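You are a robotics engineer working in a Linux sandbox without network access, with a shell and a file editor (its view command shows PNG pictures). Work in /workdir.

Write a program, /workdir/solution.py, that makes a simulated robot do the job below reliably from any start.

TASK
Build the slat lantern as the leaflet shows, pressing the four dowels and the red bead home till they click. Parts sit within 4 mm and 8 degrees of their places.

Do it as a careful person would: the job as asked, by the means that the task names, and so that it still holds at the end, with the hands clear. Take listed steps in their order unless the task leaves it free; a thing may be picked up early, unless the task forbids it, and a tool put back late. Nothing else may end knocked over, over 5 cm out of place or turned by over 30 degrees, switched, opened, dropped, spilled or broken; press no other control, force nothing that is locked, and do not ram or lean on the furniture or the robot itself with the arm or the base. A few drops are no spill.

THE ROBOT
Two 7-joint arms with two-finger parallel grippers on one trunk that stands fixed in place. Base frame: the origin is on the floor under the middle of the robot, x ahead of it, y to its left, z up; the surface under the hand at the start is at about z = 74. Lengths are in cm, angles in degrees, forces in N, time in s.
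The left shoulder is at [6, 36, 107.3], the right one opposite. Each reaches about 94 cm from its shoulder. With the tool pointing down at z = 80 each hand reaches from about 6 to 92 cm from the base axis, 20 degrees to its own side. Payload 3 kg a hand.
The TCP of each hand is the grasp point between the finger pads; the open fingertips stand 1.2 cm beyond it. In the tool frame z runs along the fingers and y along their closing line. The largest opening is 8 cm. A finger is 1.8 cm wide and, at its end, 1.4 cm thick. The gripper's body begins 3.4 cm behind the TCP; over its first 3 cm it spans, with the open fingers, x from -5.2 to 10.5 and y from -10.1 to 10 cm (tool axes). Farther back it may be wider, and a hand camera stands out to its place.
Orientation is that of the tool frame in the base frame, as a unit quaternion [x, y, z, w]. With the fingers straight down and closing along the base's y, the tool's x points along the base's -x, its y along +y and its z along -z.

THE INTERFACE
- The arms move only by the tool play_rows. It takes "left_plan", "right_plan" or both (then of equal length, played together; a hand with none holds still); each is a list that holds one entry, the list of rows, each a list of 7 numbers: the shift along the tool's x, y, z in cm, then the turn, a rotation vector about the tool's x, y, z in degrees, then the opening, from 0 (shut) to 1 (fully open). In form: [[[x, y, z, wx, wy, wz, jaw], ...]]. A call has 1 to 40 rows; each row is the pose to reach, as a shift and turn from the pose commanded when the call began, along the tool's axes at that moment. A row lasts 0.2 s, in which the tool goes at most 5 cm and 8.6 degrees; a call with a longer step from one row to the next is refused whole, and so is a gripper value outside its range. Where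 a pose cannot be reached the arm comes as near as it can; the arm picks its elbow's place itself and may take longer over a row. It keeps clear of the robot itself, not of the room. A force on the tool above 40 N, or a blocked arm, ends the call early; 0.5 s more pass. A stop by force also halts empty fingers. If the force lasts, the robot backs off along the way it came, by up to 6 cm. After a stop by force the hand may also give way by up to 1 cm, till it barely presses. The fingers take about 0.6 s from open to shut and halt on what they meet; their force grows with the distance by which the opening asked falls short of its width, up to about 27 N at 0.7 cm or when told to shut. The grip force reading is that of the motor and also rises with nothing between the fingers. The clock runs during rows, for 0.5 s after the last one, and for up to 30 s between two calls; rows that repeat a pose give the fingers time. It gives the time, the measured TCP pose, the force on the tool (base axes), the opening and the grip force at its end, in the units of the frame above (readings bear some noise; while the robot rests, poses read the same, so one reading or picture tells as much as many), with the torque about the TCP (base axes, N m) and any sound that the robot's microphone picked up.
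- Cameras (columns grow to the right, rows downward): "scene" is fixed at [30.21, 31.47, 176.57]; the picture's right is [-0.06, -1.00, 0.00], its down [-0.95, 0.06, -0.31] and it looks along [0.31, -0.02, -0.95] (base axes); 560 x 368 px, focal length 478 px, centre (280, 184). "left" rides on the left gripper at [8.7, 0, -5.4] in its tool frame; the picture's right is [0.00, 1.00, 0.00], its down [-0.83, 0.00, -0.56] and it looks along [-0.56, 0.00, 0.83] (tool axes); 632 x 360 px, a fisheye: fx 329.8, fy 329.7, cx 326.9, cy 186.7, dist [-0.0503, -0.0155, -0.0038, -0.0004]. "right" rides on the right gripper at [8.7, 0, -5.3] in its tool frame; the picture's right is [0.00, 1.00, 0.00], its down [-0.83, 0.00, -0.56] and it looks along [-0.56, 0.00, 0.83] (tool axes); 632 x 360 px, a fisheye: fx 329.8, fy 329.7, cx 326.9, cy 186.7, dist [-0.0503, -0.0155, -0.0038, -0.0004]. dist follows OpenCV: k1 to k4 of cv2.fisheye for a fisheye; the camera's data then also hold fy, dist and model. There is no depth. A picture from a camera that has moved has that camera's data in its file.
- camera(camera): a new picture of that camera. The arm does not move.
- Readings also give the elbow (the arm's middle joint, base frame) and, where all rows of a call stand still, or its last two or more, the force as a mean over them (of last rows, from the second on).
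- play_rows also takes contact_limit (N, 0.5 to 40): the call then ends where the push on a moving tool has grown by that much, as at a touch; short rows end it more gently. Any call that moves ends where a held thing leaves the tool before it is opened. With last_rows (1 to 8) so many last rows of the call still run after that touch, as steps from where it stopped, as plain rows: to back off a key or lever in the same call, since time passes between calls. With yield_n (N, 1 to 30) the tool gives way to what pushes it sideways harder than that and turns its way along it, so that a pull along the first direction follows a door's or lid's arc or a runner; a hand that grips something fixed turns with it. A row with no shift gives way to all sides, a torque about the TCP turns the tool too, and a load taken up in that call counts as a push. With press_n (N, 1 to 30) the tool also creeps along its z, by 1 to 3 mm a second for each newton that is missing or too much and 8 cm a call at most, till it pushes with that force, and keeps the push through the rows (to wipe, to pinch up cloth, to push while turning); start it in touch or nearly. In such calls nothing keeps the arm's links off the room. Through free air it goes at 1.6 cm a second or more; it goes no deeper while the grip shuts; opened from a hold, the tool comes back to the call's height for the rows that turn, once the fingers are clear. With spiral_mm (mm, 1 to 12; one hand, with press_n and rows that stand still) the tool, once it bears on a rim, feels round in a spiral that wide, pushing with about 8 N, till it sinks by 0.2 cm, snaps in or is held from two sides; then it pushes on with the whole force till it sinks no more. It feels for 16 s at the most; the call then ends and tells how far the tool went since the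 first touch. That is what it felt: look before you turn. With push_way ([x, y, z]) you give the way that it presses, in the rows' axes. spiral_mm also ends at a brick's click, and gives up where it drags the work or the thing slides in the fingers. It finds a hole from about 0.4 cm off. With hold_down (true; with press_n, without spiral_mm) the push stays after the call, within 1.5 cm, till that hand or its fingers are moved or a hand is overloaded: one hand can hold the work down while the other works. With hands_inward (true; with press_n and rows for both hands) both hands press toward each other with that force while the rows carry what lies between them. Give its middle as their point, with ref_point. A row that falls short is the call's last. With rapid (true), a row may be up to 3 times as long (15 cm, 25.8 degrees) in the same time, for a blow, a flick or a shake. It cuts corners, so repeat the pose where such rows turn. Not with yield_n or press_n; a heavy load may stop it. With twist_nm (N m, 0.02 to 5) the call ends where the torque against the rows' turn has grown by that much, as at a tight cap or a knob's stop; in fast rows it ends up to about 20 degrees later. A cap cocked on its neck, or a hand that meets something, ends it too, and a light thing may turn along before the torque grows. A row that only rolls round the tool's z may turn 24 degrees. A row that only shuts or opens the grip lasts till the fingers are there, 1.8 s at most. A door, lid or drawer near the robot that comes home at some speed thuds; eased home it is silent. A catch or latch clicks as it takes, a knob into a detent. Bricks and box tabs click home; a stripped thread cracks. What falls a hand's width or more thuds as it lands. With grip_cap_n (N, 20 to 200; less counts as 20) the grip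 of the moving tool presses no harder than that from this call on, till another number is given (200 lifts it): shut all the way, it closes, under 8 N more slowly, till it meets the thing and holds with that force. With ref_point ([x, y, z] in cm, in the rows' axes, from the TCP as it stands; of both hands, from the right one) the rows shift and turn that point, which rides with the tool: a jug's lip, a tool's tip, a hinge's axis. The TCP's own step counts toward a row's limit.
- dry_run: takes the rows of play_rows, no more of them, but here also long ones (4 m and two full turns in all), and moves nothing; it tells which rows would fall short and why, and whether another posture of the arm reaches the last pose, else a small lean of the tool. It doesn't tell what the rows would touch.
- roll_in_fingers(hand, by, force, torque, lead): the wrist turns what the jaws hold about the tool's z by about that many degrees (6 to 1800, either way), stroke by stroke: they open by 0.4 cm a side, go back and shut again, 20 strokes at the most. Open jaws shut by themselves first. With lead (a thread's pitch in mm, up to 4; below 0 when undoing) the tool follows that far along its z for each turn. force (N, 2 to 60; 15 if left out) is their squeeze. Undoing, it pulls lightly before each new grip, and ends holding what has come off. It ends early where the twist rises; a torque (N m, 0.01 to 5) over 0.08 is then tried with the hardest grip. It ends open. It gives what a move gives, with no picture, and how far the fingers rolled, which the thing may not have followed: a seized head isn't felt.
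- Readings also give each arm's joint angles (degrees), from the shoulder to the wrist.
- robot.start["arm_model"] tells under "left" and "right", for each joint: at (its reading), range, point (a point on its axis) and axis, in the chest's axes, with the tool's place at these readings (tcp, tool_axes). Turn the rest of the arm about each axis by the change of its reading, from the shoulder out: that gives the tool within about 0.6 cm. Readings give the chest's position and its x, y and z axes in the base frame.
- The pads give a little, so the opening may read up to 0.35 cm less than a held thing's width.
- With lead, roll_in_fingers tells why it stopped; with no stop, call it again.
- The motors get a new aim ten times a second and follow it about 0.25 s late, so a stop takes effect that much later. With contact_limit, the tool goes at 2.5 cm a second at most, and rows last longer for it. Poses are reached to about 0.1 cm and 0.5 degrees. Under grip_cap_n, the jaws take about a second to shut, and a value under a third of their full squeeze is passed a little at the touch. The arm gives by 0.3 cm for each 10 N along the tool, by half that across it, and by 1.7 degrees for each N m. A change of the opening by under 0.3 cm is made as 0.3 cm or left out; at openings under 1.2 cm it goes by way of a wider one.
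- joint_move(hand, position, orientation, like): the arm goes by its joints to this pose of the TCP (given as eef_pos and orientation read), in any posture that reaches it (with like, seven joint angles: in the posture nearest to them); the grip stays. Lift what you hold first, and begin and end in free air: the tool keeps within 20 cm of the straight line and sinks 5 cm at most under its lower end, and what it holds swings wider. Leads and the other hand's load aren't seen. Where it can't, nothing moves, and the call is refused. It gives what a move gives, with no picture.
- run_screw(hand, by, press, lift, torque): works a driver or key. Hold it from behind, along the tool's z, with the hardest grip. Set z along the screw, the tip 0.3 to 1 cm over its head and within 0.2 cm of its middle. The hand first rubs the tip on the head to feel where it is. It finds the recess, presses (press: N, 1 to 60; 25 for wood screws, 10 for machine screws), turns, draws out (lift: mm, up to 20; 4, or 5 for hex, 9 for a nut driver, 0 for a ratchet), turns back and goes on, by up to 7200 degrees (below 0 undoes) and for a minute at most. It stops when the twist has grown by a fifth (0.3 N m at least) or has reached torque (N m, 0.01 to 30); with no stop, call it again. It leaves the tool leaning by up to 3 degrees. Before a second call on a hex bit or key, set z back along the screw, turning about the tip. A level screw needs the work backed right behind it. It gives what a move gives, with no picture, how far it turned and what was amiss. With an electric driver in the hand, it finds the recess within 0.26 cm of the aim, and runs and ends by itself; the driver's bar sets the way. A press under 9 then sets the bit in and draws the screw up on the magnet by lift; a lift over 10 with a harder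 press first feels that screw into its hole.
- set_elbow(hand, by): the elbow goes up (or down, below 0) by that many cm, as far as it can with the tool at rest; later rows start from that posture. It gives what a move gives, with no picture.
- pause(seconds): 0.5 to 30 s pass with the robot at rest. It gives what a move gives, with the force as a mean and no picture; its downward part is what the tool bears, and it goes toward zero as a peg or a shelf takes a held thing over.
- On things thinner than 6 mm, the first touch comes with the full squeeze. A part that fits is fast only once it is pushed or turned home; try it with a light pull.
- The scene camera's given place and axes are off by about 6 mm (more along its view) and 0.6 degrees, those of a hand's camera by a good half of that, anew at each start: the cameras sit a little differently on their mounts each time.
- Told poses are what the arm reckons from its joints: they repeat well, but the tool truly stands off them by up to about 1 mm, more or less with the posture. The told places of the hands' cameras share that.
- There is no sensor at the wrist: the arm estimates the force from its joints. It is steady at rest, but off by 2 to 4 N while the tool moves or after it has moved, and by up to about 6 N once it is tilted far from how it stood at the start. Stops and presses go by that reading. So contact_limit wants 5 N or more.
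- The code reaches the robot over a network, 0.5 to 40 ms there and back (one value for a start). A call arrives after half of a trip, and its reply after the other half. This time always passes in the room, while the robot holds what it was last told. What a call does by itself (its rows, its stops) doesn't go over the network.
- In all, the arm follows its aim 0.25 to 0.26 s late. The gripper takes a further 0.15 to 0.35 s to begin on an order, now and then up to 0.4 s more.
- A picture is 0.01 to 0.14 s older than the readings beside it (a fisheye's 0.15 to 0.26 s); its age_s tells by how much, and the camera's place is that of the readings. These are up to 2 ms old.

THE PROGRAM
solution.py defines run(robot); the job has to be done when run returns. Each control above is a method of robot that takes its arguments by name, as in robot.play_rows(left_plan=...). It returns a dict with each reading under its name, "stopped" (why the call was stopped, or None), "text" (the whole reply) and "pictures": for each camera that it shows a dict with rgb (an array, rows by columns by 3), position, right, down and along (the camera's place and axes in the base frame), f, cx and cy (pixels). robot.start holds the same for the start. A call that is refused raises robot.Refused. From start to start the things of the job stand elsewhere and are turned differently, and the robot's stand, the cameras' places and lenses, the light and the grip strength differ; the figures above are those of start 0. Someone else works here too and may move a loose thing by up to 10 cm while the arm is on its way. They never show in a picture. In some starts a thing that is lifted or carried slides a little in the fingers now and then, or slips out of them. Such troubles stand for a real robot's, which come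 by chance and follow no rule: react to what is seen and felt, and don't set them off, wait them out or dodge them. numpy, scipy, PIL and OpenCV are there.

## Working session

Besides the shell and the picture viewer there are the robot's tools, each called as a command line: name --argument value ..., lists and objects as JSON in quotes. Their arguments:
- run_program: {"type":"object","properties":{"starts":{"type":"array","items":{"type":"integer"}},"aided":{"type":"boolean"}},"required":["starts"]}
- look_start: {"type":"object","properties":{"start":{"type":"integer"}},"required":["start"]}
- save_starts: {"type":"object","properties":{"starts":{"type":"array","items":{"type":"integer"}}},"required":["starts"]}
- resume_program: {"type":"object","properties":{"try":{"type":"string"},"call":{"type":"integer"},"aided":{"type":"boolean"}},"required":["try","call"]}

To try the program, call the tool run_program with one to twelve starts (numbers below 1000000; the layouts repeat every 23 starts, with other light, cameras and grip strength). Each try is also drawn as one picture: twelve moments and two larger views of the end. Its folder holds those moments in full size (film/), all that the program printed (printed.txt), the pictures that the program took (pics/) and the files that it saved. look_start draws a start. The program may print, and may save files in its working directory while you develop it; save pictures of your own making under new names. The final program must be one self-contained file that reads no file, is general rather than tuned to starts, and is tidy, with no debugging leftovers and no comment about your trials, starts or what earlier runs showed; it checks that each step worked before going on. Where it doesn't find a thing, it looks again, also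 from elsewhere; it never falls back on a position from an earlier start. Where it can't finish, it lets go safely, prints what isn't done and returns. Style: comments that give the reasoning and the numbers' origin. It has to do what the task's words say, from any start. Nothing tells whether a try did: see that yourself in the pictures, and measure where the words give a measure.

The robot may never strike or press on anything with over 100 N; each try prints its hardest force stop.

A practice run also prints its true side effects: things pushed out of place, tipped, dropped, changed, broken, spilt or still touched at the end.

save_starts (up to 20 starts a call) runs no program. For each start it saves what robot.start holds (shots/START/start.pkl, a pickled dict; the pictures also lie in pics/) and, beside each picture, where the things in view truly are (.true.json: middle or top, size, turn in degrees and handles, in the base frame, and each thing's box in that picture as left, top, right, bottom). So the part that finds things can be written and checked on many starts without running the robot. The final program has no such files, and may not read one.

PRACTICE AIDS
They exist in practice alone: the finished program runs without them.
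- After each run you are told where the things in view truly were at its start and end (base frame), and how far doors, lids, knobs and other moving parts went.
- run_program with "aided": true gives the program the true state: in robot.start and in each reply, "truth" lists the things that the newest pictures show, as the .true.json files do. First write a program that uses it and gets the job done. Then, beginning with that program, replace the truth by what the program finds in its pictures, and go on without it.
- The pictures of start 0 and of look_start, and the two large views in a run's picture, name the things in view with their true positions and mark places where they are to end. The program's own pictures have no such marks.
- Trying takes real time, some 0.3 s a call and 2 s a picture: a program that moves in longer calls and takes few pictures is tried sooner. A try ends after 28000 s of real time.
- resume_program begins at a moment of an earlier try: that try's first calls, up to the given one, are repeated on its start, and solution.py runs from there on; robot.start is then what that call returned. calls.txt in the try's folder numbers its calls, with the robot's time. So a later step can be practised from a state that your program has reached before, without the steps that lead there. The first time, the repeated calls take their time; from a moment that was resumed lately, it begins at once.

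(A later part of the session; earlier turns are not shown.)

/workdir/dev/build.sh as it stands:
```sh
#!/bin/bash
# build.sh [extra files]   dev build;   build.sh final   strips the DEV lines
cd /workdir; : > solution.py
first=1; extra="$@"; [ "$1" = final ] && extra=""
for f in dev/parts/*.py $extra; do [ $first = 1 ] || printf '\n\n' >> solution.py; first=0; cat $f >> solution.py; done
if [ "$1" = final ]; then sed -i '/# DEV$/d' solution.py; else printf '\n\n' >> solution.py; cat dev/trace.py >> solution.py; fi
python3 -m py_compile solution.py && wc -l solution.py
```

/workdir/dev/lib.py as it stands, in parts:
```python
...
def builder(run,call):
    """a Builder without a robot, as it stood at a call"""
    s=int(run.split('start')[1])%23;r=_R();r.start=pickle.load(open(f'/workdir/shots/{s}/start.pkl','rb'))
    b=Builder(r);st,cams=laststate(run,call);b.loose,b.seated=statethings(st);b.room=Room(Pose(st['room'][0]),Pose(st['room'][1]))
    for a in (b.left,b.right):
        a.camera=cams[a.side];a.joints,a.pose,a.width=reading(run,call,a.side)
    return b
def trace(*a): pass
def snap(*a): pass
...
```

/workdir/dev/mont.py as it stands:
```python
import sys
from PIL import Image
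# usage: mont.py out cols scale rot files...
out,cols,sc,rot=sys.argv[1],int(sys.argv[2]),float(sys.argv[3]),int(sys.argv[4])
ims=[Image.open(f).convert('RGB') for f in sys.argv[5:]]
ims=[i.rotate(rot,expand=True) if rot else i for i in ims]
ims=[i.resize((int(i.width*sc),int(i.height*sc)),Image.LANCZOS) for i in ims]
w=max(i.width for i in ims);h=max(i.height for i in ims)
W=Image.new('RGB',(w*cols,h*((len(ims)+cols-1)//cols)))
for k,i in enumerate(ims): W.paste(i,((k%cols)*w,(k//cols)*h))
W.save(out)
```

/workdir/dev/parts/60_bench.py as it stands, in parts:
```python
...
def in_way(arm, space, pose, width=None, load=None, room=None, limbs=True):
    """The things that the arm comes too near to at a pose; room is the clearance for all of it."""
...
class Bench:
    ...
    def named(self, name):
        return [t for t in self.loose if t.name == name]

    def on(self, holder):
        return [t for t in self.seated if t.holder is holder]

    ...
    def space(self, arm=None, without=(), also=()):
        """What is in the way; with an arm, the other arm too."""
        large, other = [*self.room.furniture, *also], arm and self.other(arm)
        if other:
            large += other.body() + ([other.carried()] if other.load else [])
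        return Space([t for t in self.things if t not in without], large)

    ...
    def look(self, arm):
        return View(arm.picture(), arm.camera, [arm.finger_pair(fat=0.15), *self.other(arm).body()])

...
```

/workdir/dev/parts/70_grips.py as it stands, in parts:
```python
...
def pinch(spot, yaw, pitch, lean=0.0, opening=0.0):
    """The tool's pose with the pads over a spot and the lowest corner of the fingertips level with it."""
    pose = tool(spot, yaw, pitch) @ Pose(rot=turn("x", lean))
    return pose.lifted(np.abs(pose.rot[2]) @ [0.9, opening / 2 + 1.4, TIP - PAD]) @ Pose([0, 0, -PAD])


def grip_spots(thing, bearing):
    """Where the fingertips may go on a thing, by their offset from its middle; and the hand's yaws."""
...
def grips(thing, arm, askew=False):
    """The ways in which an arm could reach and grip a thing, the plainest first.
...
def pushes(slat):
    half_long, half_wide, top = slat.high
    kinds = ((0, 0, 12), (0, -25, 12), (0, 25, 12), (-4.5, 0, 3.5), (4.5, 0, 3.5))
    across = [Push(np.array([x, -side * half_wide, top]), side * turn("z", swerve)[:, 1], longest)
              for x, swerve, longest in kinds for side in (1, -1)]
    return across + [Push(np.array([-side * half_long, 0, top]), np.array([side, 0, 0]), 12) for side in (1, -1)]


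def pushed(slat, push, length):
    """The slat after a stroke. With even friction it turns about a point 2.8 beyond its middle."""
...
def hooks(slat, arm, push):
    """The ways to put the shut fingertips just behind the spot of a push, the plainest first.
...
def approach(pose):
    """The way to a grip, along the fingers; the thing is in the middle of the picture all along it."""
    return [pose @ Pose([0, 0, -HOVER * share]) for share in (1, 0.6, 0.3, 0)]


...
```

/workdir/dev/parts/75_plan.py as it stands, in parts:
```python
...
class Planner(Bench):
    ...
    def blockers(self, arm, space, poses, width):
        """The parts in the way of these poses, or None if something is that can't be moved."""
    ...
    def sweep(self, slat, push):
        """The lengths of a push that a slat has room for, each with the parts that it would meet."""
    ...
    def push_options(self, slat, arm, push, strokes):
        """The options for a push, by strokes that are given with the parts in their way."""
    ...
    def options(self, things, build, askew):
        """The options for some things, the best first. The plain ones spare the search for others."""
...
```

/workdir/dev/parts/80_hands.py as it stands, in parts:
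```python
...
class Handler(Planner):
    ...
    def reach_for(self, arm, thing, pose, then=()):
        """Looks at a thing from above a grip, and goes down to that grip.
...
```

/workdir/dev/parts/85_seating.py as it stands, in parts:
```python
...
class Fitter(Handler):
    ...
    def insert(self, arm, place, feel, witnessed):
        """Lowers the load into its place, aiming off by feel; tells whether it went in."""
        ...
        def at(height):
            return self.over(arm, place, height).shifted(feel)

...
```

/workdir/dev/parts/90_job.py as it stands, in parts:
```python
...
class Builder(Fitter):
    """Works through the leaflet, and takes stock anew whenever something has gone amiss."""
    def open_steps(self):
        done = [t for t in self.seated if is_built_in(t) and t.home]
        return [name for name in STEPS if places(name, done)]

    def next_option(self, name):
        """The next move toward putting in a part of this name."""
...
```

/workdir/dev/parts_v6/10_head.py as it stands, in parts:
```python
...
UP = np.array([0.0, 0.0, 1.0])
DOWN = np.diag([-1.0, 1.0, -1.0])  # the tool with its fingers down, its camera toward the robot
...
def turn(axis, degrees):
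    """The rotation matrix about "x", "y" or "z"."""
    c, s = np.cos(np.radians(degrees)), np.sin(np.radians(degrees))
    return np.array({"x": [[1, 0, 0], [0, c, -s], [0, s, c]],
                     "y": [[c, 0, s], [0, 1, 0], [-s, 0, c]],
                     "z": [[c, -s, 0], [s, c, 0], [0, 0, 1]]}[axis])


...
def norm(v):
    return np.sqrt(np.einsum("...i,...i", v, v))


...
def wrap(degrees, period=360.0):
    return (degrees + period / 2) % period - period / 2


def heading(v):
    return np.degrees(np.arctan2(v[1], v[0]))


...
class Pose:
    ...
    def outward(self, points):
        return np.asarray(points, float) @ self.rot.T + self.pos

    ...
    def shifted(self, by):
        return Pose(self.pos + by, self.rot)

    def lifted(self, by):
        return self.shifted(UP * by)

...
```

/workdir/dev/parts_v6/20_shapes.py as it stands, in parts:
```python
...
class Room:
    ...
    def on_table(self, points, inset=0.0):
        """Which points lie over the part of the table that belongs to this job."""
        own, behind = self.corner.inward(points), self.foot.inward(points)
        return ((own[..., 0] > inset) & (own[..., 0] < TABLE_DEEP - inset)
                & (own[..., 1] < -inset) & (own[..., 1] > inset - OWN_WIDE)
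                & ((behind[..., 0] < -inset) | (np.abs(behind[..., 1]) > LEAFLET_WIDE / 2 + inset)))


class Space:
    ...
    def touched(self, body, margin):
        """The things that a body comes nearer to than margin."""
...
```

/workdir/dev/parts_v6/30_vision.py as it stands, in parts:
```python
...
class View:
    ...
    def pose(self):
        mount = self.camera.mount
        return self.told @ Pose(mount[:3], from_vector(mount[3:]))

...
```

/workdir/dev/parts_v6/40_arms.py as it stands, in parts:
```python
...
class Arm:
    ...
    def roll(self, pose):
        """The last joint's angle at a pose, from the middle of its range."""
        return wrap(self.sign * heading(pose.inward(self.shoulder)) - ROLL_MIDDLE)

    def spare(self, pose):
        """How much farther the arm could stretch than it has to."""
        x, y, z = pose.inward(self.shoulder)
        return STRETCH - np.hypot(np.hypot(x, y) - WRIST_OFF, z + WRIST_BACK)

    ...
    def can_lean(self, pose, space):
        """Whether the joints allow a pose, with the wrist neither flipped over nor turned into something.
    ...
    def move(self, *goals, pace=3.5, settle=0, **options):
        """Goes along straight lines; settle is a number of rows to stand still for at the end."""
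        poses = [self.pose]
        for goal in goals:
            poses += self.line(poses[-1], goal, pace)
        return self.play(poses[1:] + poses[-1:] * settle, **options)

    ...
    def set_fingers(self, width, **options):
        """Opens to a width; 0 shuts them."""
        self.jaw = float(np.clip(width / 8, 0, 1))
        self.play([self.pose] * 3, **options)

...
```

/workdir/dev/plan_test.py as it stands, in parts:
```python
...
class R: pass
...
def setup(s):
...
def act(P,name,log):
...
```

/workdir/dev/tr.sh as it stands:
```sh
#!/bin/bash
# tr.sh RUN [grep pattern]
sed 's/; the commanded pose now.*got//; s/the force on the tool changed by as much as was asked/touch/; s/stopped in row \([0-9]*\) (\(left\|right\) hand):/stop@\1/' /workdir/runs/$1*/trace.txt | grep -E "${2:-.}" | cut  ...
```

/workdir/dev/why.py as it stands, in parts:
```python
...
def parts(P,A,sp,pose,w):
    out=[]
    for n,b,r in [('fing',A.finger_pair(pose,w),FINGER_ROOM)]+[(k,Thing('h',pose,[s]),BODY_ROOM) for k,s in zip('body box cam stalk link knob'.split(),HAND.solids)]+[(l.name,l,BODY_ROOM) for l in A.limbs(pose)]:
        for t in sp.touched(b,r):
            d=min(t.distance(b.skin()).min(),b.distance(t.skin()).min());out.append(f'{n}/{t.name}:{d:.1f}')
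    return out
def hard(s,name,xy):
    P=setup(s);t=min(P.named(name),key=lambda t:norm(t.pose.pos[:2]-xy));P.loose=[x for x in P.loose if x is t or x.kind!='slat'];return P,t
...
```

```bash
cd /workdir && cat > dev/moved.py <<'EOF'
"""Monte Carlo: the target is moved by 3-10 cm before a pick; is there still a plan?  moved.py SEED layouts"""
from plan_test import *
import plan_test
def clone(P):
    Q=copy.copy(P);Q.left,Q.right=copy.copy(P.left),copy.copy(P.right);m={t:copy.copy(t) for t in P.things}
    Q.loose=[m[t] for t in P.loose];Q.seated=[m[t] for t in P.seated];Q.failed=[]
    for t in Q.seated: t.holder=m[t.holder]
    return Q,m
def moved(Q,t,rng):
    sp=Q.space(without=[t,*Q.on(t)])
    for _ in range(50):
        d=rng.uniform(3,10)*turn('z',rng.uniform(0,360))[:,0];u=t.at(t.pose.shifted(d))
        if not sp.touched(u,0.3)-{Q.room.table} and Q.room.on_table(u.pose.outward(u.bounds*.9)).all(): t.pose=u.pose;return d
if __name__=='__main__':
  seed=int(sys.argv[1])
  for s in [int(a) for a in sys.argv[2:]]:
    rng=np.random.default_rng(seed*100+s);P=setup(s);n=0;seen=set()
    for k in range(40):
        names=P.open_steps()
        if not names: break
        try: o=P.next_option(names[0])
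        except Trouble: break
        t=o.thing
        if t in P.loose and t not in seen:
            seen.add(t);Q,m=clone(P);u=m[t];p0=u.pose.pos.copy();d=moved(Q,u,rng);n+=1
            easy=d is None or o.action=='build' and u.kind!='light' and Q.options([u],True,False)[:1] and not Q.options([u],True,False)[0].blockers if u.name==names[0] else False
            if not easy:
                log=[];t0=time.time();p1=u.pose.pos.copy();ok=True;save=[(x.name,x.pose.pos,x.pose.rot) for x in Q.loose],[(x.name,x.holder.name,x.place.pos,x.place.rot) for x in Q.seated]
                try:
                    for j in range(30):
                        if u not in Q.loose: break
                        act(Q,Q.open_steps()[0],log)
                        if u in Q.loose and norm(u.pose.pos-p1)>1 and log[-1].startswith('SHIFT'): break
                    else: ok=False
                except Trouble: ok=False
                if not ok or any('!' in l for l in log):
                    print('FAIL' if not ok else 'WARN',s,k,u.name,p0[:2].round(1),p1[:2].round(1),round(u.pose.yaw),f'{time.time()-t0:.0f}s',' '.join(log[-4:]),flush=True)
                    pickle.dump(save,open(f'/workdir/dev/exp/mv_{seed}_{s}_{k}.pkl','wb'))
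        act(P,names[0],[])
    print('done',s,n,flush=True)
EOF
sleep 120; cat /tmp/bash_jobs.1000/5e9df6d97460/stdout /tmp/bash_jobs.1000/5e9df6d97460/stderr
```

```text
0 74s tw38 j6>3 SHIFT:ddp4[62 26] SHIFT:ddp12[61 17] SHIFT:ddp12[64 18] SHIFT:tlRp-44o4^3[59  5] tl^4 SHIFT:os~^6[55 -1] SHIFT:os[73 44] . . . . . . SHIFT:gsp20^11[64 15] PUSH[ 0 -6]:rsp24o180~ . os~ . . PUSH[ 1 -4]:ysp16o180~ . . . bs~ . . .
1 65s tw24 j6>2 . SHIFT:os[59 22] SHIFT:bso-3^6[55  2] . ddp36 ddp28^7 ddp20 ddp12 . PUSH[ 0 -1]:gso180 SHIFT:gs~[59 11] PUSH[ 0 -6]:rsp24o180~ rs~ . . . PUSH[ 0 -3]:ysp8o180 ys~ . . . . . .
2 50s tw32 j6>0 tlp4 SHIFT:oso1[55 11] SHIFT:bso2~^6[61 -4] . ddp36 ddp28^7 ddp20 ddp12 . rs~ . oso-1 . PUSH[ 0 -4]:ysp16o180~ ys~ gsp4~ gsp-20o-1 . . . .
3 42s tw33 j6>-0 . SHIFT:bso-3^6[64  2] . ddp36 ddp28^7 ddp20 ddp12 rs~ . . . PUSH[ 0 -4]:ysp16o180 ys~ PUSH[ 1 -3]@-4.5:yso150 ysp12o-2~ . . bs~ . . .
4 52s tw41 j6>-1 tlp-4 SHIFT:os^6[62 -4] SHIFT:bso1^6[62 -8] . ddp36 ddp28^7 ddp20 ddp12 . SHIFT:gso-3^5[62  7] PUSH[ 0 -4]:rsp16o180 rs~ . . . PUSH[ 0 -4]:ysp16o180 ys~ . . . . SHIFT:rrRp-44~[59 22] rr~ .
5 72s tw36 j6>1 tlp20^4 . ddp36 ddp28~^7 ddp20 ddp12 . SHIFT:gs~^11[67 -4] PUSH[ 0 -6]:rsp16o180 . . SHIFT:gs^11[62  5] PUSH[-6  0]@5.6:ysp16o180 oso2 . PUSH[ 0 -3]:yso180 ys~ . . . bsp-36o-2 . .
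6 46s tw32 j6>-0 SHIFT:tlRp4^4[62  5] tl~ SHIFT:bso1[62  5] SHIFT:ssRp36o2^11[61 25] . ddp36 ddp28^7 ddp20 ddp12 . SHIFT:gs[62  1] PUSH[ 0 -3]:rso180 . . osp12o-2 . PUSH[ 0 -5]:ysp16o180 ys~ . . . . . .
7 41s tw33 j6>1 . SHIFT:bsp-4o-2^7[67 -2] . ddp36 ddp28^7 ddp20 ddp12 rsp20o2~ SHIFT:gs[62  5] PUSH[ 0 -4]:rsp8o180~ rs~ . osp-4 . . . . . . . .
8 43s tw25 j6>-0 . SHIFT:bs^6[68 -2] . ddp36 ddp28^7 ddp20 ddp12 rs~ SHIFT:gs[59  5] PUSH[ 0 -3]:rsp8o180 rs~ . . . PUSH[ 0 -5]:ysp24o180~ ys!route!carry gs~ . . bsp-4 . .
9 45s tw33 j6>3 . SHIFT:os^6[62 -1] SHIFT:bsp-12o-4~^4[62 -5] . ddp36 ddp28^7 ddp20 ddp12 . PUSH[ 0 -4]:rsp16o180~ rs~ . . . ys~ . SHIFT:gsp4o4.7~^11[61  5] . . . . .
10 39s tw31 j6>-11 tlp12 . ddp36 ddp28^7 ddp20 ddp12 rs~ . . oso2 . PUSH[ 0 -5]:ysp24o180 ys~ . SHIFT:gsp-12~[61  4] . . bsp28o-2~ . .
11 53s tw27 j6>1 . SHIFT:os^6[65 -2] SHIFT:bso-2^6[55  2] . ddp36 ddp28^7 ddp20 ddp12 rs~ SHIFT:gs[59 11] PUSH[ 1 -3]:rsp8o180 rsp4 . . . PUSH[ 0 -5]:ysp24o180 ys~ . . . . . .
12 44s tw35 j6>2 . SHIFT:bsp4o-2^6[62 -2] ss~ ddp36 ddp28^7 ddp20 ddp12 . SHIFT:gs[61  7] PUSH[-2 -4]:rsp24o195~ rso-2~ . . . PUSH[ 1 -4]:ysp16o180 ys~ . . . . rrp4 .
13 46s tw34 j6>-3 . SHIFT:bs^4[55  7] SHIFT:os[64 28] . ddp36 ddp28 ddp20 ddp12 rs~ PUSH[ 0 -4]:rsp16o180 rs~ . . . PUSH[-1 -4]:ysp24o180~ ys~ . SHIFT:gs~~^11[62 -2] . . . . .
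14 32s tw30 j6>0 . SHIFT:bsp-4[61  4] . ddp36 ddp28^7 ddp20 ddp12 . . . . . PUSH[-1 -4]:ysp16o180 ys~ . PUSH[1 0]@-4.5:gsp8o75 gs~ . . . .
15 40s tw33 j6>3 . . ddp36 ddp28^7 ddp20 ddp12 . SHIFT:gs~[59 10] PUSH[ 0 -4]:rsp16o180 rs~ . . . PUSH[ 0 -4]:ysp16o180 ys~ . . . . . .
16 42s tw35 j6>0 . SHIFT:bs[61  7] SHIFT:os[59  2] SHIFT:os[65 26] . ddp36 ddp28^7 ddp20 ddp12 rs~ PUSH[ 0 -3]:rsp8o180 rs~ . . . PUSH[-1 -3]:ysp16o180 ys~ . gsp28o1~ bs~ . . .
17 39s tw28 j6>1 . . ddp36 ddp28^7 ddp20 ddp12 . SHIFT:gs~[62  5] PUSH[-1 -3]:rsp16o180 rso-1~ . oso1 . PUSH[-1 -4]:ysp16o180 ys~ . . . bso2 rrp4 .
18 68s tw27 j6>1 . SHIFT:bs^6[62 -1] . ddp36 ddp28^7 ddp20 ddp12 rs~ SHIFT:ys[59 11] SHIFT:os[59 16] SHIFT:gs[62 32] PUSH[-3 -7]:rsp32o180~ rs~ . . . PUSH[ 0 -5]:ysp24o180 ys~~ . . . . . .
19 52s tw30 j6>1 SHIFT:tlRp4^6[70  4] . SHIFT:os^6[ 55 -10] SHIFT:bso2^4[68  1] . ddp36 ddp28^7 ddp20 ddp12 . SHIFT:gs[62 29] PUSH[ 0 -3]:rso180 . . . . PUSH[-1 -4]:ysp24o180 ys~ . . . bsp-12 . .
20 54s tw27 j6>11 . SHIFT:bs[55 12] SHIFT:osp-4[70  1] . ddp28 ddp20^7 ddp12 ddp4 . SHIFT:gs[64 10] PUSH[ 0 -3]:rso180 . . . ys~ PUSH[-1 -4]:ysp24o180 ys~ . . . . . .
21 75s tw36 j6>-0 . SHIFT:bs^6[59 -8] . ddp36 ddp28^7 ddp20 ddp12 . PUSH[ 0 -3]@-4.5:rsp24o180 SHIFT:gsp12o-3~^11[62  5] PUSH[ 1 -2]:rsp8o165~ SHIFT:rso-4.7~^11[62  1] . . . . PUSH[-1 -4]:ysp16o180 ys~ . . . . SHIFT:rrRp-36^7[62  1] . .
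22 23s tw30 j6>26 tlp12 SHIFT:bs[59 27] . ddp12 ddp12^7 ddp4 . . . . NONE(orange slat@[(90.4, 54.1)])

real	9m41.839s
user	18m44.709s
sys	0m1.105s
```

```bash
cd /workdir && cat dev/top.py dev/why.py dev/stuck.py; python3 dev/top.py 22 9
```

```text
import sys; sys.path.insert(0,'/workdir/dev')
from plan_test import *
COL=dict(red=(220,40,40),orange=(255,140,0),yellow=(230,210,0),green=(0,160,60),blue=(40,80,220))
def top(P,k=7,extra=()):
    c=P.room.corner.pos;im=np.full((56*k,84*k,3),235,np.uint8)
    def px(p): return np.stack([(c[1]+5-p[:,1])*k,(c[0]+52-p[:,0])*k],1).round().astype(np.int32)
    for t in P.room.furniture[1:]+P.things+list(extra):
        for s in t.solids:
            cv2.polylines(im,[cv2.convexHull(px(t.pose.outward(s.corners)))],True,COL.get(t.name.split()[0],(60,60,60)),2 if t in P.things else 1)
    cv2.polylines(im,[px(c+np.array([[50,0,0],[0,0,0],[0,-90,0]]))],False,(150,150,150),1)
    return im
if __name__=='__main__':
    ims=[]
    for s in map(int,sys.argv[1:]):
        im=top(setup(s));cv2.putText(im,str(s),(45,30),0,1,(0,0,0),2);ims.append(im)
    sheet(ims,3,rot=False)
import sys; sys.path.insert(0,'/workdir/dev')
from plan_test import *
def parts(P,A,sp,pose,w):
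    out=[]
    for n,b,r in [('fing',A.finger_pair(pose,w),FINGER_ROOM)]+[(k,Thing('h',pose,[s]),BODY_ROOM) for k,s in zip('body box cam stalk link knob'.split(),HAND.solids)]+[(l.name,l,BODY_ROOM) for l in A.limbs(pose)]:
        for t in sp.touched(b,r):
            d=min(t.distance(b.skin()).min(),b.distance(t.skin()).min());out.append(f'{n}/{t.name}:{d:.1f}')
    return out
def hard(s,name,xy):
    P=setup(s);t=min(P.named(name),key=lambda t:norm(t.pose.pos[:2]-xy));P.loose=[x for x in P.loose if x is t or x.kind!='slat'];return P,t
def explain(P,arm,goal,then=()):
    sp=P.space(arm)
    print('ROUTE',arm.side,'from',arm.pose.pos,to_vector(arm.pose.rot@DOWN),'to',goal.pos,to_vector(goal.rot@DOWN),'joints',arm.joints.round(),'spare %.1f %.1f roll %.0f %.0f steep %.0f'%(arm.spare(arm.pose),arm.spare(goal),arm.roll(arm.pose),arm.roll(goal),angle_between(goal.rot[:,2],-UP)))
    for nm,p in(('start',arm.pose),('goal',goal)):
        print(' ',nm,[t.name for t in in_way(arm,sp,p,load=arm.load,room=.1,limbs=False)],[t.name for t in in_way(arm,sp,p,load=arm.load,room=.35,limbs=False)],parts(P,arm,sp,p,arm.width))
    W=[];we=Postures.with_elbow
    def w2(*a): W.append(a);return we(*a)
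    Postures.with_elbow=w2;r=P.route(arm,goal,then);Postures.with_elbow=we;print('  elbow tries',len(W),'ok' if r else 'NONE')
    for a in W[:1]+W[-1:]:
        poses=[arm.pose,*a[1],*then];j=arm.joints;k=0
        for u,v in zip(poses,poses[1:]):
            for p in arm.line(u,v,2.5):
                j=arm.linkage.follow(j,p);T=[(l.name,t.name) for l in arm.limbs(arm.linkage.chain(j)[0],j) for t in sp.touched(l,BODY_ROOM)]
                if (T or not arm.linkage.allows(j) or abs(j[2])>TWIST_MOST) and k<1: print('   bad',p.pos,j.round(),T);k+=1
        print('   end',j.round(),T,arm.linkage.allows(j))
    return r
import sys,re; sys.path.insert(0,'/workdir/dev')
from why import *
def stuck(run,call):
    """Builder as it stood when a pick (or nothing) had just been done at a call; gives (P, arm, goal, then)"""
    L=open(f'/workdir/runs/{run}/trace.txt').read().splitlines()
    k=max(int(l[1:l.index(']')]) for l in L if '=====' in l and int(l[1:l.index(']')])<=call)
    picked=any('lifted' in l and k<int(l[1:l.index(']')])<=call for l in L)
    P=builder(run,k);o=P.next_option(P.open_steps()[0]);A=o.arm
    for a in (P.left,P.right): a.joints,a.pose,a.width=reading(run,call,a.side)
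    print(run,o.action,o.thing.name,A.side,o.grip.pitch,o.grip.offset,picked)
    if not picked: return P,A,A.drawn_in(approach(o.grip.pose)[0]),[o.grip.pose]
    t=o.thing;(P.loose if t in P.loose else P.seated).remove(t);A.load=held(t,o.grip.pose,A.width);A.source=t
    if o.action=='shift':
        e=o.goal@A.load.pose.inverse();return P,A,lift_off(t,e).lifted(slide_of(t.name)),[e]
    en,rel=entry(t.name);return P,A,P.over(A,o.goal,aim_height(t.name)),[P.over(A,o.goal,rel)]
CASES=[('024_start70',398),('024_start72',451),('024_start74',661),('024_start76',745),('024_start71',719),('024_start70',334)]
if __name__=='__main__':
    for c in CASES:
        P,A,g,th=stuck(*c);t0=time.time()
        def mv(p,**k): print('  getclear',p.pos-A.pose.pos);walk(A,[p])
        A.move=mv;w=P.route(A,g,th) or P.way_out(A,g,th)
        print('  ',f'{time.time()-t0:.0f}s',A.pose.pos,w and [('LEAP',s.pose.pos,s.joints.round()) if isinstance(s,Leap) else s.pos for s in w])
```

View /workdir/v/a.png

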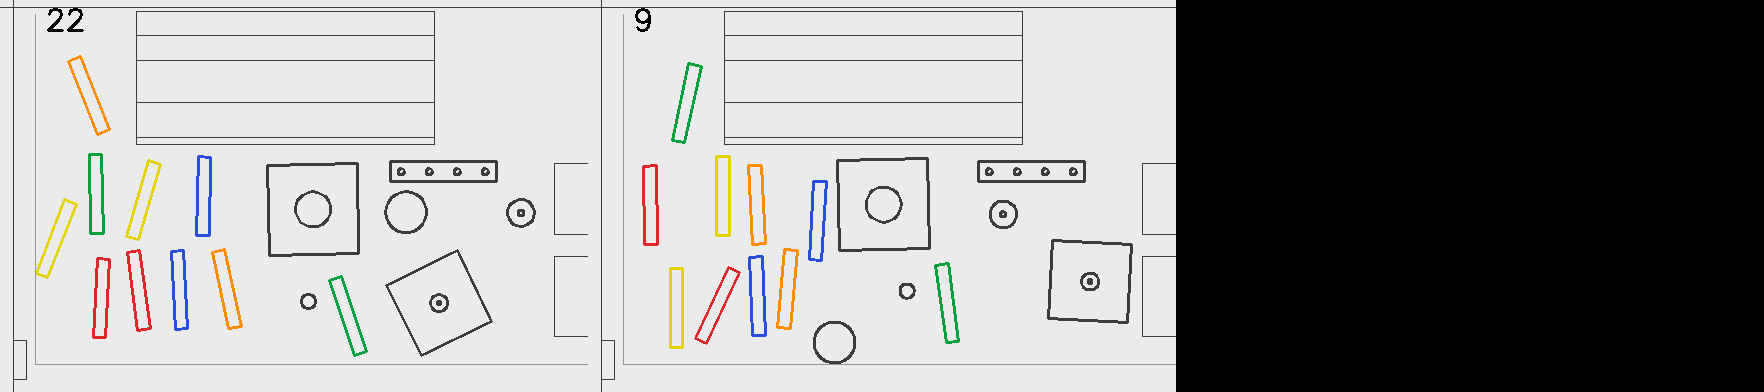

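```bash
cd /workdir && cat > /tmp/t5.py <<'EOF'
import sys; sys.path.insert(0,'/workdir/dev')
from why import *
P,t=hard(22,'orange slat',(90.4,54.1));A=P.left;sp=P.space()
print(t.pose.pos,t.pose.yaw,P.room.foot.pos,P.room.corner.pos)
spots,yaws=grip_spots(t,0)
for off in (-4.7,4.7):
  if spots[off][0]>90: continue
  for off in (off,np.sign(off)*4):
   for skew in (0,-15,-22,-30):
    for yaw in yaws:
     for pitch in (-44,-36,-28,20,28):
        slopes=np.abs(np.tan(np.radians([skew,0])));span=1.8*np.hypot(1,slopes[0])+slopes@[1.8,1.2]
        p=pinch(spots[off],yaw+skew,pitch,0,span+.8)
        if p.rot[0,2]<0: continue
        print(off,skew,round(wrap(yaw)),pitch,'spare %.1f roll %.0f'%(A.spare(p),A.roll(p)),A.can_lean(p,sp),parts(P,A,sp,p,span+.8))
EOF
python3 /tmp/t5.py
```

```text
[90.4 54.1 74. ] -158.0 [83.4 26.  74. ] [51.95 61.75 74.  ]
4.7 0 22 20 spare 3.0 roll 58 True ['body/stand:-1.1', 'body/leaflet:-1.6']
4.7 0 22 28 spare 4.6 roll 60 True ['body/stand:-0.5', 'body/leaflet:-1.5']
4.7 0 -158 -44 spare 6.2 roll -112 True ['body/leaflet:-1.0']
4.7 0 -158 -36 spare 5.6 roll -117 True ['body/stand:0.1', 'body/leaflet:-1.1']
4.7 0 -158 -28 spare 4.6 roll -120 True ['body/stand:-0.5', 'body/leaflet:-1.5']
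4.7 -15 22 20 spare 3.1 roll 39 True ['body/leaflet:-0.9']
4.7 -15 22 28 spare 4.7 roll 39 True ['body/leaflet:-0.9']
4.7 -15 -158 -44 spare 6.2 roll -145 True ['body/leaflet:0.2']
4.7 -15 -158 -36 spare 5.7 roll -143 True ['body/leaflet:-0.3']
4.7 -15 -158 -28 spare 4.7 roll -141 True ['body/leaflet:-0.9']
4.7 -22 22 20 spare 3.0 roll 31 True ['body/leaflet:-0.4']
4.7 -22 22 28 spare 4.6 roll 29 True ['body/leaflet:0.2']
4.7 -22 -158 -44 spare 6.2 roll -160 False []
4.7 -22 -158 -36 spare 5.6 roll -155 True []
4.7 -22 -158 -28 spare 4.6 roll -151 True ['body/leaflet:0.2']
4.7 -30 22 20 spare 2.8 roll 21 True ['body/leaflet:0.3']
4.7 -30 22 28 spare 4.3 roll 18 True []
4.7 -30 -158 -44 spare 6.0 roll -174 False []
4.7 -30 -158 -36 spare 5.4 roll -167 True []
4.7 -30 -158 -28 spare 4.3 roll -162 True []
4.0 0 22 20 spare 2.3 roll 58 True ['body/stand:-1.7', 'body/leaflet:-1.6']
4.0 0 22 28 spare 3.9 roll 60 True ['body/stand:-1.1', 'body/leaflet:-1.7']
4.0 0 -158 -44 spare 5.5 roll -113 True ['body/stand:0.0', 'body/leaflet:-1.0']
4.0 0 -158 -36 spare 5.0 roll -117 True ['body/stand:-0.6', 'body/leaflet:-1.7']
4.0 0 -158 -28 spare 3.9 roll -120 True ['body/stand:-1.1', 'body/leaflet:-1.7']
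4.0 -15 22 20 spare 2.4 roll 39 True ['body/leaflet:-1.1']
4.0 -15 22 28 spare 4.0 roll 38 True ['body/leaflet:-1.0']
4.0 -15 -158 -44 spare 5.6 roll -145 True ['body/leaflet:-0.4']
4.0 -15 -158 -36 spare 5.1 roll -143 True ['body/leaflet:-0.9']
4.0 -15 -158 -28 spare 4.0 roll -142 True ['body/leaflet:-1.0']
4.0 -22 22 20 spare 2.3 roll 31 True ['body/leaflet:-1.0']
4.0 -22 22 28 spare 3.9 roll 29 True ['body/leaflet:-0.4']
4.0 -22 -158 -44 spare 5.5 roll -160 False []
4.0 -22 -158 -36 spare 5.0 roll -155 True ['body/leaflet:0.2']
4.0 -22 -158 -28 spare 3.9 roll -151 True ['body/leaflet:-0.4']
4.0 -30 22 20 spare 2.1 roll 21 True ['body/leaflet:-0.2']
4.0 -30 22 28 spare 3.6 roll 18 True ['body/leaflet:0.4']
4.0 -30 -158 -44 spare 5.4 roll -174 False []
4.0 -30 -158 -36 spare 4.7 roll -167 True []
4.0 -30 -158 -28 spare 3.6 roll -162 True ['body/leaflet:0.4']
```

```bash
cd /workdir && cat > /tmp/t6.py <<'EOF'
import sys; sys.path.insert(0,'/workdir/dev')
from why import *
P,t=hard(22,'orange slat',(90.4,54.1));A=P.left;sp=P.space()
for push in pushes(t):
    strokes=[s for s in P.sweep(t,push)][:4]
    for o in P.push_options(t,A,push,strokes):
        before=t.pose;t.pose=pushed(t,*o.goal).pose
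        G=[g for g in grips(t,A,True) if P.blockers(A,P.space(),approach(g.pose),g.opening)==set() and A.can_lean(g.pose,sp)]
        print(push.spot,push.way,o.goal[1],o.grip.pitch,o.grip.offset,t.pose.pos,round(t.pose.yaw),[(g.pitch,g.offset,round(g.cost,1),round(g.opening,1)) for g in G[:3]],len(G))
        t.pose=before
EOF
python3 /tmp/t6.py; grep -h "=====.* 4\.70\|=====.* -4\.70" -A6 runs/025_start10[15]/trace.txt runs/022*/trace.txt runs/020*/trace.txt | grep -E "=====|gripped" | cut -c1-170
```

```text
[5.6 0.  1.5] [-1  0  0] 1.5 16 330 [91.791 54.662 74.   ] -158 [] 0
[5.6 0.  1.5] [-1  0  0] 2.5 16 315 [92.718 55.037 74.   ] -158 [] 0
[294] ===== green slat : shift green slat left [89.4 42.9 74. ] 4 4.70 3.30 (61.00,5.40,74.00 r[  0.   0. 180.])
[301] gripped green slat 1.76 [0.3 1.2 0.8] (-4.64,-0.00,1.88 r[-179.9    0.     6.4])
[291] ===== yellow slat : shift yellow slat left [76.17 28.32 74.  ] 4 4.70 3.30 (62.60,24.70,74.00 r[  0.   0. 180.])
[299] gripped yellow slat 1.76 [-0.3  0.7  1.1] (4.75,0.00,1.22 r[   0.2 -176.1    0.4])
[70] ===== shade : shift blue slat left [70.15 23.04 74.  ] 4 -4.70 3.30 (60.90,-0.70,74.00 r[0. 0. 0.])
[77] gripped blue slat 1.77 [-0.6 -0.2 -0.2] (-4.58,0.00,1.90 r[   0.3 -175.8   -0.1])
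[305] ===== green slat : shift green slat left [89.29 42.65 74.  ] 4 4.70 3.30 (60.90,5.20,74.00 r[  0.   0. 180.])
[312] gripped green slat 1.76 [ 2.7 -0.5 -1.7] (-4.60,0.00,1.84 r[-179.8   -0.2    6.1])
```

```bash
cd /workdir && cat > /tmp/t7.py <<'EOF'
import sys; sys.path.insert(0,'/workdir/dev')
from why import *
P,t=hard(22,'orange slat',(90.4,54.1));A=P.left;sp=P.space()
for push in pushes(t):
    if push.spot[0]!=4.5: continue
    print(t.pose.outward(push.spot),t.pose.rot@push.way,[s[0] for s in P.sweep(t,push)])
    H=hooks(t,A,push);R=[]
    for h in H:
        p=parts(P,A,sp,h.pose,0);m=min([float(x.split(':')[1]) for x in p]+[9])
        R.append((-m,round(heading((h.pose.rot@DOWN)[:,0])),h.pitch,p,[parts(P,A,sp,q,0) for q in approach(h.pose)[:-1]]))
    for r in sorted(R)[:12]: print('  ',r)
EOF
python3 /tmp/t7.py
```

```text
[85.891 53.249 75.5  ] [ 0.375 -0.927  0.   ] [np.float64(1.5), np.float64(2.5), np.float64(3.5)]
   (-0.5, 82, 16, ['body/leaflet:0.5'], [['body/leaflet:-0.9'], ['body/leaflet:-0.7'], ['body/leaflet:-0.1']])
   (-0.1, 7, 24, ['body/wall:0.1', 'body/leaflet:0.4'], [['body/wall:0.4'], ['body/wall:0.2'], ['body/wall:0.1']])
   (0.0, -173, -40, ['fing/orange slat:0.1', 'body/wall:-0.0', 'body/leaflet:0.3'], [['body/wall:0.5'], ['body/wall:0.3'], ['body/wall:0.1']])
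   (-0.0, -173, -24, ['body/wall:0.0', 'body/leaflet:0.4'], [['body/wall:0.3'], ['body/wall:0.2'], ['body/wall:0.1']])
   (0.2, -173, -16, ['body/wall:-0.1', 'body/leaflet:-0.2'], [['body/wall:0.1'], ['body/wall:0.1'], ['body/wall:-0.0']])
   (0.2, 7, 16, ['body/wall:-0.0', 'body/leaflet:-0.2'], [['body/wall:0.2'], ['body/wall:0.1'], ['body/wall:0.0']])
   (0.3, -173, -32, ['fing/orange slat:0.0', 'body/wall:-0.1', 'body/leaflet:-0.3'], [['body/wall:0.3'], ['body/wall:0.1'], ['body/wall:0.0']])
   (0.3, 7, 32, ['fing/orange slat:0.0', 'body/wall:-0.1', 'body/leaflet:-0.3'], [['body/wall:0.4'], ['body/wall:0.2'], ['body/wall:0.1']])
   (0.6, 82, 24, ['body/stand:-0.4', 'body/leaflet:-0.6', 'cam/stand:0.2', 'cam/leaflet:0.0'], [['body/stand:-0.4', 'body/leaflet:-1.7'], ['body/stand:-0.4', 'body/leaflet:-1.5'], ['body/stand:-0.4', 'body/leaflet:-1.1']])
   (0.7, -8, 8, ['body/wall:-0.7', 'knob/wall:0.0'], [['body/wall:-0.8', 'knob/wall:-0.1'], ['body/wall:-0.8', 'knob/wall:-0.1'], ['body/wall:-0.7', 'knob/wall:-0.0']])
   (0.8, 67, 16, ['body/stand:-0.5', 'body/leaflet:-0.8'], [['body/stand:0.1', 'body/leaflet:-1.2'], ['body/stand:-0.5', 'body/leaflet:-1.2'], ['body/stand:-0.5', 'body/leaflet:-1.2']])
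   (0.9, -98, -16, ['body/leaflet:0.5', 'knob/leaflet:-0.9'], [['body/leaflet:-0.9', 'knob/leaflet:0.1'], ['body/leaflet:-0.7', 'knob/leaflet:-0.9'], ['body/leaflet:-0.1', 'knob/leaflet:-0.9']])
[86.565 51.58  75.5  ] [-0.375  0.927  0.   ] [np.float64(1.5), np.float64(2.5), np.float64(3.5)]
   (-9, -38, 32, [], [['body/wall:-0.2', 'link/wall:-0.8', 'knob/wall:-1.0'], ['link/wall:0.1', 'knob/wall:-0.1'], ['knob/wall:0.5']])
   (-0.1, -53, 24, ['box/leaflet:0.1'], [['link/wall:-0.8', 'knob/wall:0.1'], ['link/wall:0.0'], []])
   (0.0, -23, 32, ['fing/leaflet:-0.0', 'box/leaflet:-0.0'], [[], [], []])
   (0.1, -8, 32, ['fing/leaflet:-0.1', 'body/leaflet:0.0', 'box/leaflet:0.5'], [[], [], []])
   (0.2, -38, 24, ['box/leaflet:-0.2'], [[], [], []])
   (0.4, -23, 24, ['fing/leaflet:-0.2', 'body/leaflet:0.3', 'box/stand:0.4', 'box/leaflet:-0.4'], [[], [], ['box/leaflet:0.4']])
   (0.6, -23, 16, ['fing/leaflet:-0.3', 'body/leaflet:-0.3', 'box/stand:-0.3', 'box/leaflet:-0.6'], [[], ['box/leaflet:0.4'], ['box/stand:0.1', 'box/leaflet:-0.5']])
   (0.6, -8, 24, ['fing/leaflet:-0.2', 'body/leaflet:-0.6', 'box/stand:0.3', 'box/leaflet:0.3'], [[], [], ['fing/leaflet:0.1', 'box/stand:0.5', 'box/leaflet:0.4']])
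   (0.9, -38, 16, ['body/leaflet:0.5', 'box/stand:0.1', 'box/leaflet:-0.9'], [[], [], ['box/stand:0.5', 'box/leaflet:-0.1']])
   (1.0, -173, -40, ['fing/leaflet:-0.3', 'body/leaflet:-1.0'], [[], [], ['fing/leaflet:0.1']])
   (1.0, -173, -32, ['fing/leaflet:-0.3', 'body/leaflet:-1.0'], [[], [], ['fing/leaflet:-0.1', 'body/leaflet:-0.1']])
   (1.0, -173, -24, ['fing/leaflet:-0.2', 'body/stand:0.2', 'body/leaflet:-1.0'], [[], [], ['fing/leaflet:-0.1', 'body/leaflet:-0.9']])
```

```bash
cd /workdir && cat dev/resume.sh; cat > dev/exp/x_ask.py <<'EOF'
SKEW, OFF, PITCH, SLOW = -30, 4.7, 28, True
def _build(self):
    A = self.left
    t = max(self.named("orange slat"), key=lambda t: t.pose.pos[0])
    spots, yaws = grip_spots(t, 0)
    off = min((OFF, -OFF), key=lambda o: t.pose.outward([o, 0, 0])[0])
    spot = t.middle + off * t.pose.rot[:, 0] - 0.45 * UP
    yaw = min(yaws, key=lambda y: abs(wrap(y)))
    sl = abs(np.tan(np.radians(SKEW))); span = 1.8 * np.hypot(1, sl) + 1.8 * sl
    p = pinch(spot, yaw + SKEW, PITCH, 0, span + .8)
    trace("inway", [[x.name for x in in_way(A, self.space(), q, span + .8)] for q in approach(p)])
    A.set_fingers(span + .8)
    self.reach_for(A, t, p)
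    snap("a", [self.look(A)], [t])
    if SLOW:
        for w in np.arange(span + .4, 1.9, -0.4):
            A.set_fingers(w); trace("w", w, A.width); snap("b", [self.look(A)], [t])
    A.set_fingers(0, grip_cap_n=200); trace("shut", A.width); snap("c", [self.look(A)], [t])
Builder.build = _build
Builder.finish = lambda self: None
EOF
dev/resume.sh 025_start114 218 dev/exp/x_ask.py; cat > /tmp/t8.py <<'EOF'
import sys; sys.path.insert(0,'/workdir/dev')
from why import *
P=builder('025_start114',218);A=P.left;t=max(P.named("orange slat"), key=lambda t: t.pose.pos[0]);sp=P.space()
spots,yaws=grip_spots(t,0);yaw=min(yaws,key=lambda y:abs(wrap(y)))
for skew in (-22,-25,-30):
  for pitch in (24,28,32):
    sl = abs(np.tan(np.radians(skew))); span = 1.8 * np.hypot(1, sl) + 1.8 * sl
    p=pinch(spots[-4.7],yaw+skew,pitch,0,span+.8);print(skew,pitch,[parts(P,A,sp,q,span+.8) for q in approach(p)])
EOF
python3 /tmp/t8.py
```

```text
#!/bin/bash
# resume.sh RUN CALL [extra files]: builds a solution that restores the state saved at that call
cd /workdir; r=$1; c=$2; shift 2
dev/build.sh "$@" && printf '\nRESUME = "/workdir/runs/%s/state%04d.pkl"\n' $r $c >> solution.py; ls runs/$r/state$(printf %04d $c).pkl
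2686 solution.py
runs/025_start114/state0218.pkl
-22 24 [[], [], [], ['body/leaflet:-0.1', 'cam/green slat:0.2']]
-22 28 [[], [], [], ['body/leaflet:0.2', 'cam/green slat:-0.6']]
-22 32 [[], [], ['cam/green slat:0.2'], ['body/leaflet:0.5', 'cam/green slat:-1.0', 'cam/table:0.1']]
-25 24 [[], [], [], ['body/leaflet:0.2', 'cam/green slat:0.2']]
-25 28 [[], [], [], ['body/leaflet:0.5', 'cam/green slat:-0.6']]
-25 32 [[], [], ['cam/green slat:0.2'], ['cam/green slat:-1.0', 'cam/table:0.1']]
-30 24 [[], [], [], ['cam/green slat:0.2']]
-30 28 [[], [], [], ['cam/yellow slat:0.4', 'cam/green slat:-0.6']]
-30 32 [[], [], ['cam/green slat:0.2'], ['cam/yellow slat:0.4', 'cam/green slat:-1.0', 'cam/table:0.1']]
```

```bash
cd /workdir && sed -i 's/= -30, 4.7, 28, True/= -30, 4.7, 24, True/' dev/exp/x_ask.py && dev/resume.sh 025_start114 218 dev/exp/x_ask.py; nohup env OMP_NUM_THREADS=1 python3 dev/moved.py 1 $(seq 1 21) > /tmp/mv1.txt 2>&1 &
```

```text
2686 solution.py
runs/025_start114/state0218.pkl
```

resume_program --try "025_start114" --call 218

```text
start 114: the program ran to its end; ended at 458 s after 19 calls; force stops 0; side effects: ln slat3 is still touched; picture: runs/026_start114/film.png
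truly, at the start (base frame, cm): lantern base middle [74.1, 22.0, 75.5], turned -89.0 degrees; battery tea light middle [73.6, -7.6, 75.7], turned 110.0 degrees; cut bottle shade middle [73.7, 8.7, 77.3], turned 90.0 degrees; red slat middle [61.5, 52.3, 74.7], turned 177.0 degrees; red slat middle [62.6, 47.0, 74.7], turned 8.0 degrees; orange slat middle [62.8, 34.3, 74.7], turned 12.0 degrees; orange slat middle [90.4, 54.1, 74.7], turned -158.0 degrees; yellow slat middle [70.0, 58.8, 74.7], turned 159.0 degrees; yellow slat middle [75.4, 46.3, 74.7], turned -16.0 degrees; green slat middle [58.9, 17.1, 74.7], turned 18.0 degrees; green slat middle [76.3, 53.1, 74.7], turned 1.0 degrees; blue slat middle [62.6, 41.2, 74.7], turned 3.0 degrees; blue slat middle [76.0, 37.7, 74.7], turned -1.0 degrees; lantern roof middle [60.7, 4.1, 75.8], turned -64.0 degrees; dowel middle [79.5, 9.5, 79.5], turned 180.0 degrees; dowel middle [79.5, 5.5, 79.5], turned 180.0 degrees
truly, at the end (base frame, cm): lantern base middle [73.9, 22.1, 75.5], turned -89.0 degrees; cut bottle shade middle [74.0, 22.1, 79.7], turned 98.0 degrees; red slat middle [69.6, 22.0, 77.2], turned 90.0 degrees; red slat middle [78.3, 22.1, 77.2], turned -89.0 degrees; orange slat middle [74.0, 17.8, 78.7], turned 1.0 degrees; orange slat middle [91.1, 51.5, 74.8], turned 170.0 degrees; yellow slat middle [70.0, 58.8, 74.7], turned 159.0 degrees; yellow slat middle [75.4, 46.3, 74.7], turned -16.0 degrees; green slat middle [58.9, 17.1, 74.7], turned 18.0 degrees; green slat middle [76.3, 53.1, 74.7], turned 1.0 degrees; blue slat middle [62.6, 41.2, 74.7], turned 3.0 degrees; blue slat middle [62.5, -7.4, 74.7], turned 0.0 degrees; lantern roof middle [60.7, 4.1, 75.8], turned -64.0 degrees;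 dowel middle [69.6, 26.3, 80.2], turned -178.0 degrees; dowel middle [69.7, 17.7, 80.1], turned -175.0 degrees; dowel middle [78.2, 26.4, 80.1], turned -179.0 degrees
Not done: orange slat, yellow slat, green slat, blue slat, roof, bead
```

```bash
cd /workdir; dev/tr.sh 026_start114; ls runs/026_start114; cat /tmp/mv1.txt; pgrep -af moved.py
```

```text
[218] inway [[], [], [], ['green slat']]
[220] posture [19.4 37.7 -5.4 87.7  3.6 55.4 15.7] [-0.17 -0.03  0.18 -0.01 -0.   -0.08  0.  ] [ 30.6   28.09 127.29]
[222] travel left 3 None [83.38 52.55 81.69] [-15.5  54.1   4.   81.3  14.1  22.9 -33.7] [ 35.49  43.58 119.1 ]
[223] refit orange slat 1.00 [-0.16  0.12  0.  ] 0.19
[224] down None [ 0.01 -0.01 -0.04] [ 1.1 -0.7 -2. ] [-14.3  66.4   3.6  67.7  13.1  24.1 -32.5]
[226] w 3.52 3.54
[228] w 3.12 3.15
[230] w 2.72 2.73
[232] w 2.32 2.34
[234] w 1.92 1.95
[236] shut 1.74
calls.txt
film
film.png
pics
printed.txt
replies.txt
s0223_over_orange_slat.jpg
s0225_a.jpg
s0227_b.jpg
s0229_b.jpg
s0231_b.jpg
s0233_b.jpg
s0235_b.jpg
s0237_c.jpg
solution.py
trace.txt
done 1 14
done 2 14
FAIL 3 1 blue slat [75.6 27. ] [77.5 24.5] -8 56s . . bs~ NONE(blue slat@[(77.5, 24.5)])
done 3 14
FAIL 4 1 orange slat [75.8 31.4] [75.6 24.9] -3 55s PUSH[ 0 -4]:rsp16o180 rs~ . NONE(orange slat@[(75.6, 24.9)])
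done 4 14
FAIL 5 6 red slat [61.5 42.5] [57.7 50.6] 0 76s SHIFT:gs^11[67 -4] PUSH[ 0 -6]:rsp16o180 rs~ NONE(red slat@[(57.7, 50.6)])
```

```bash
cd /workdir && python3 dev/mont.py v/a.png 2 0.8 0 runs/026_start114/s0225_a.jpg runs/026_start114/s0229_b.jpg runs/026_start114/s0233_b.jpg runs/026_start114/s0237_c.jpg
```

```text
(no output)
```

View /workdir/v/a.png

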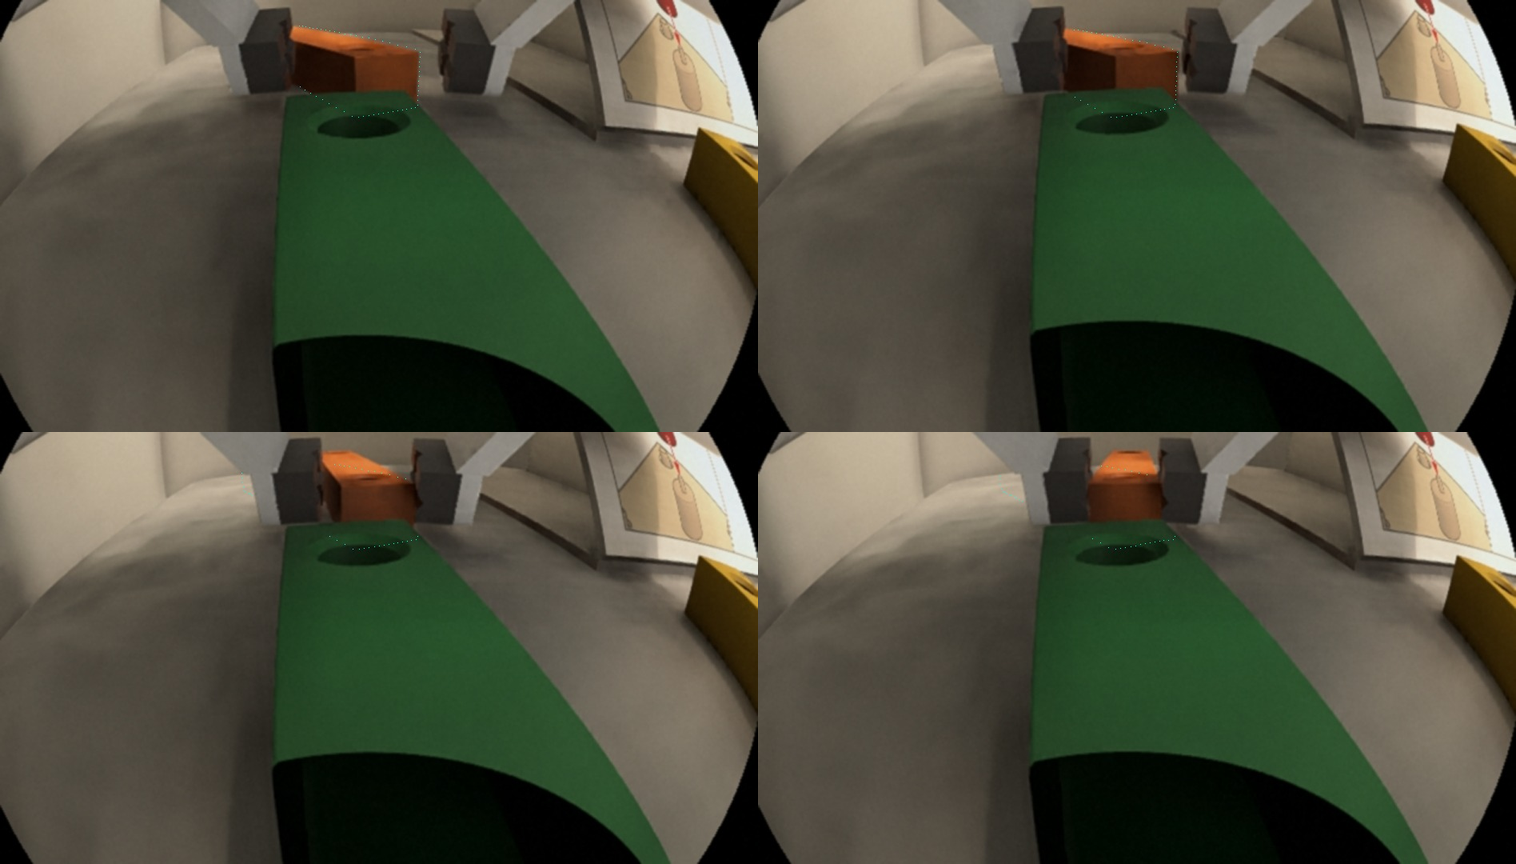

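```bash
cd /workdir && sed -i 's/= -30, 4.7, 24, True/= -40, 4.7, 20, True/; s/; snap("b", \[self.look(A)\], \[t\])//' dev/exp/x_ask.py && cat >> dev/exp/x_ask.py <<'EOF'
def _fin(self):
    A = self.left
    A.move(A.pose.lifted(2), pace=1.2, settle=3); trace("up", A.width); snap("d", [self.look(A)], [])
Builder.finish = _fin
EOF
dev/resume.sh 025_start114 218 dev/exp/x_ask.py
```

```text
2690 solution.py
runs/025_start114/state0218.pkl
```

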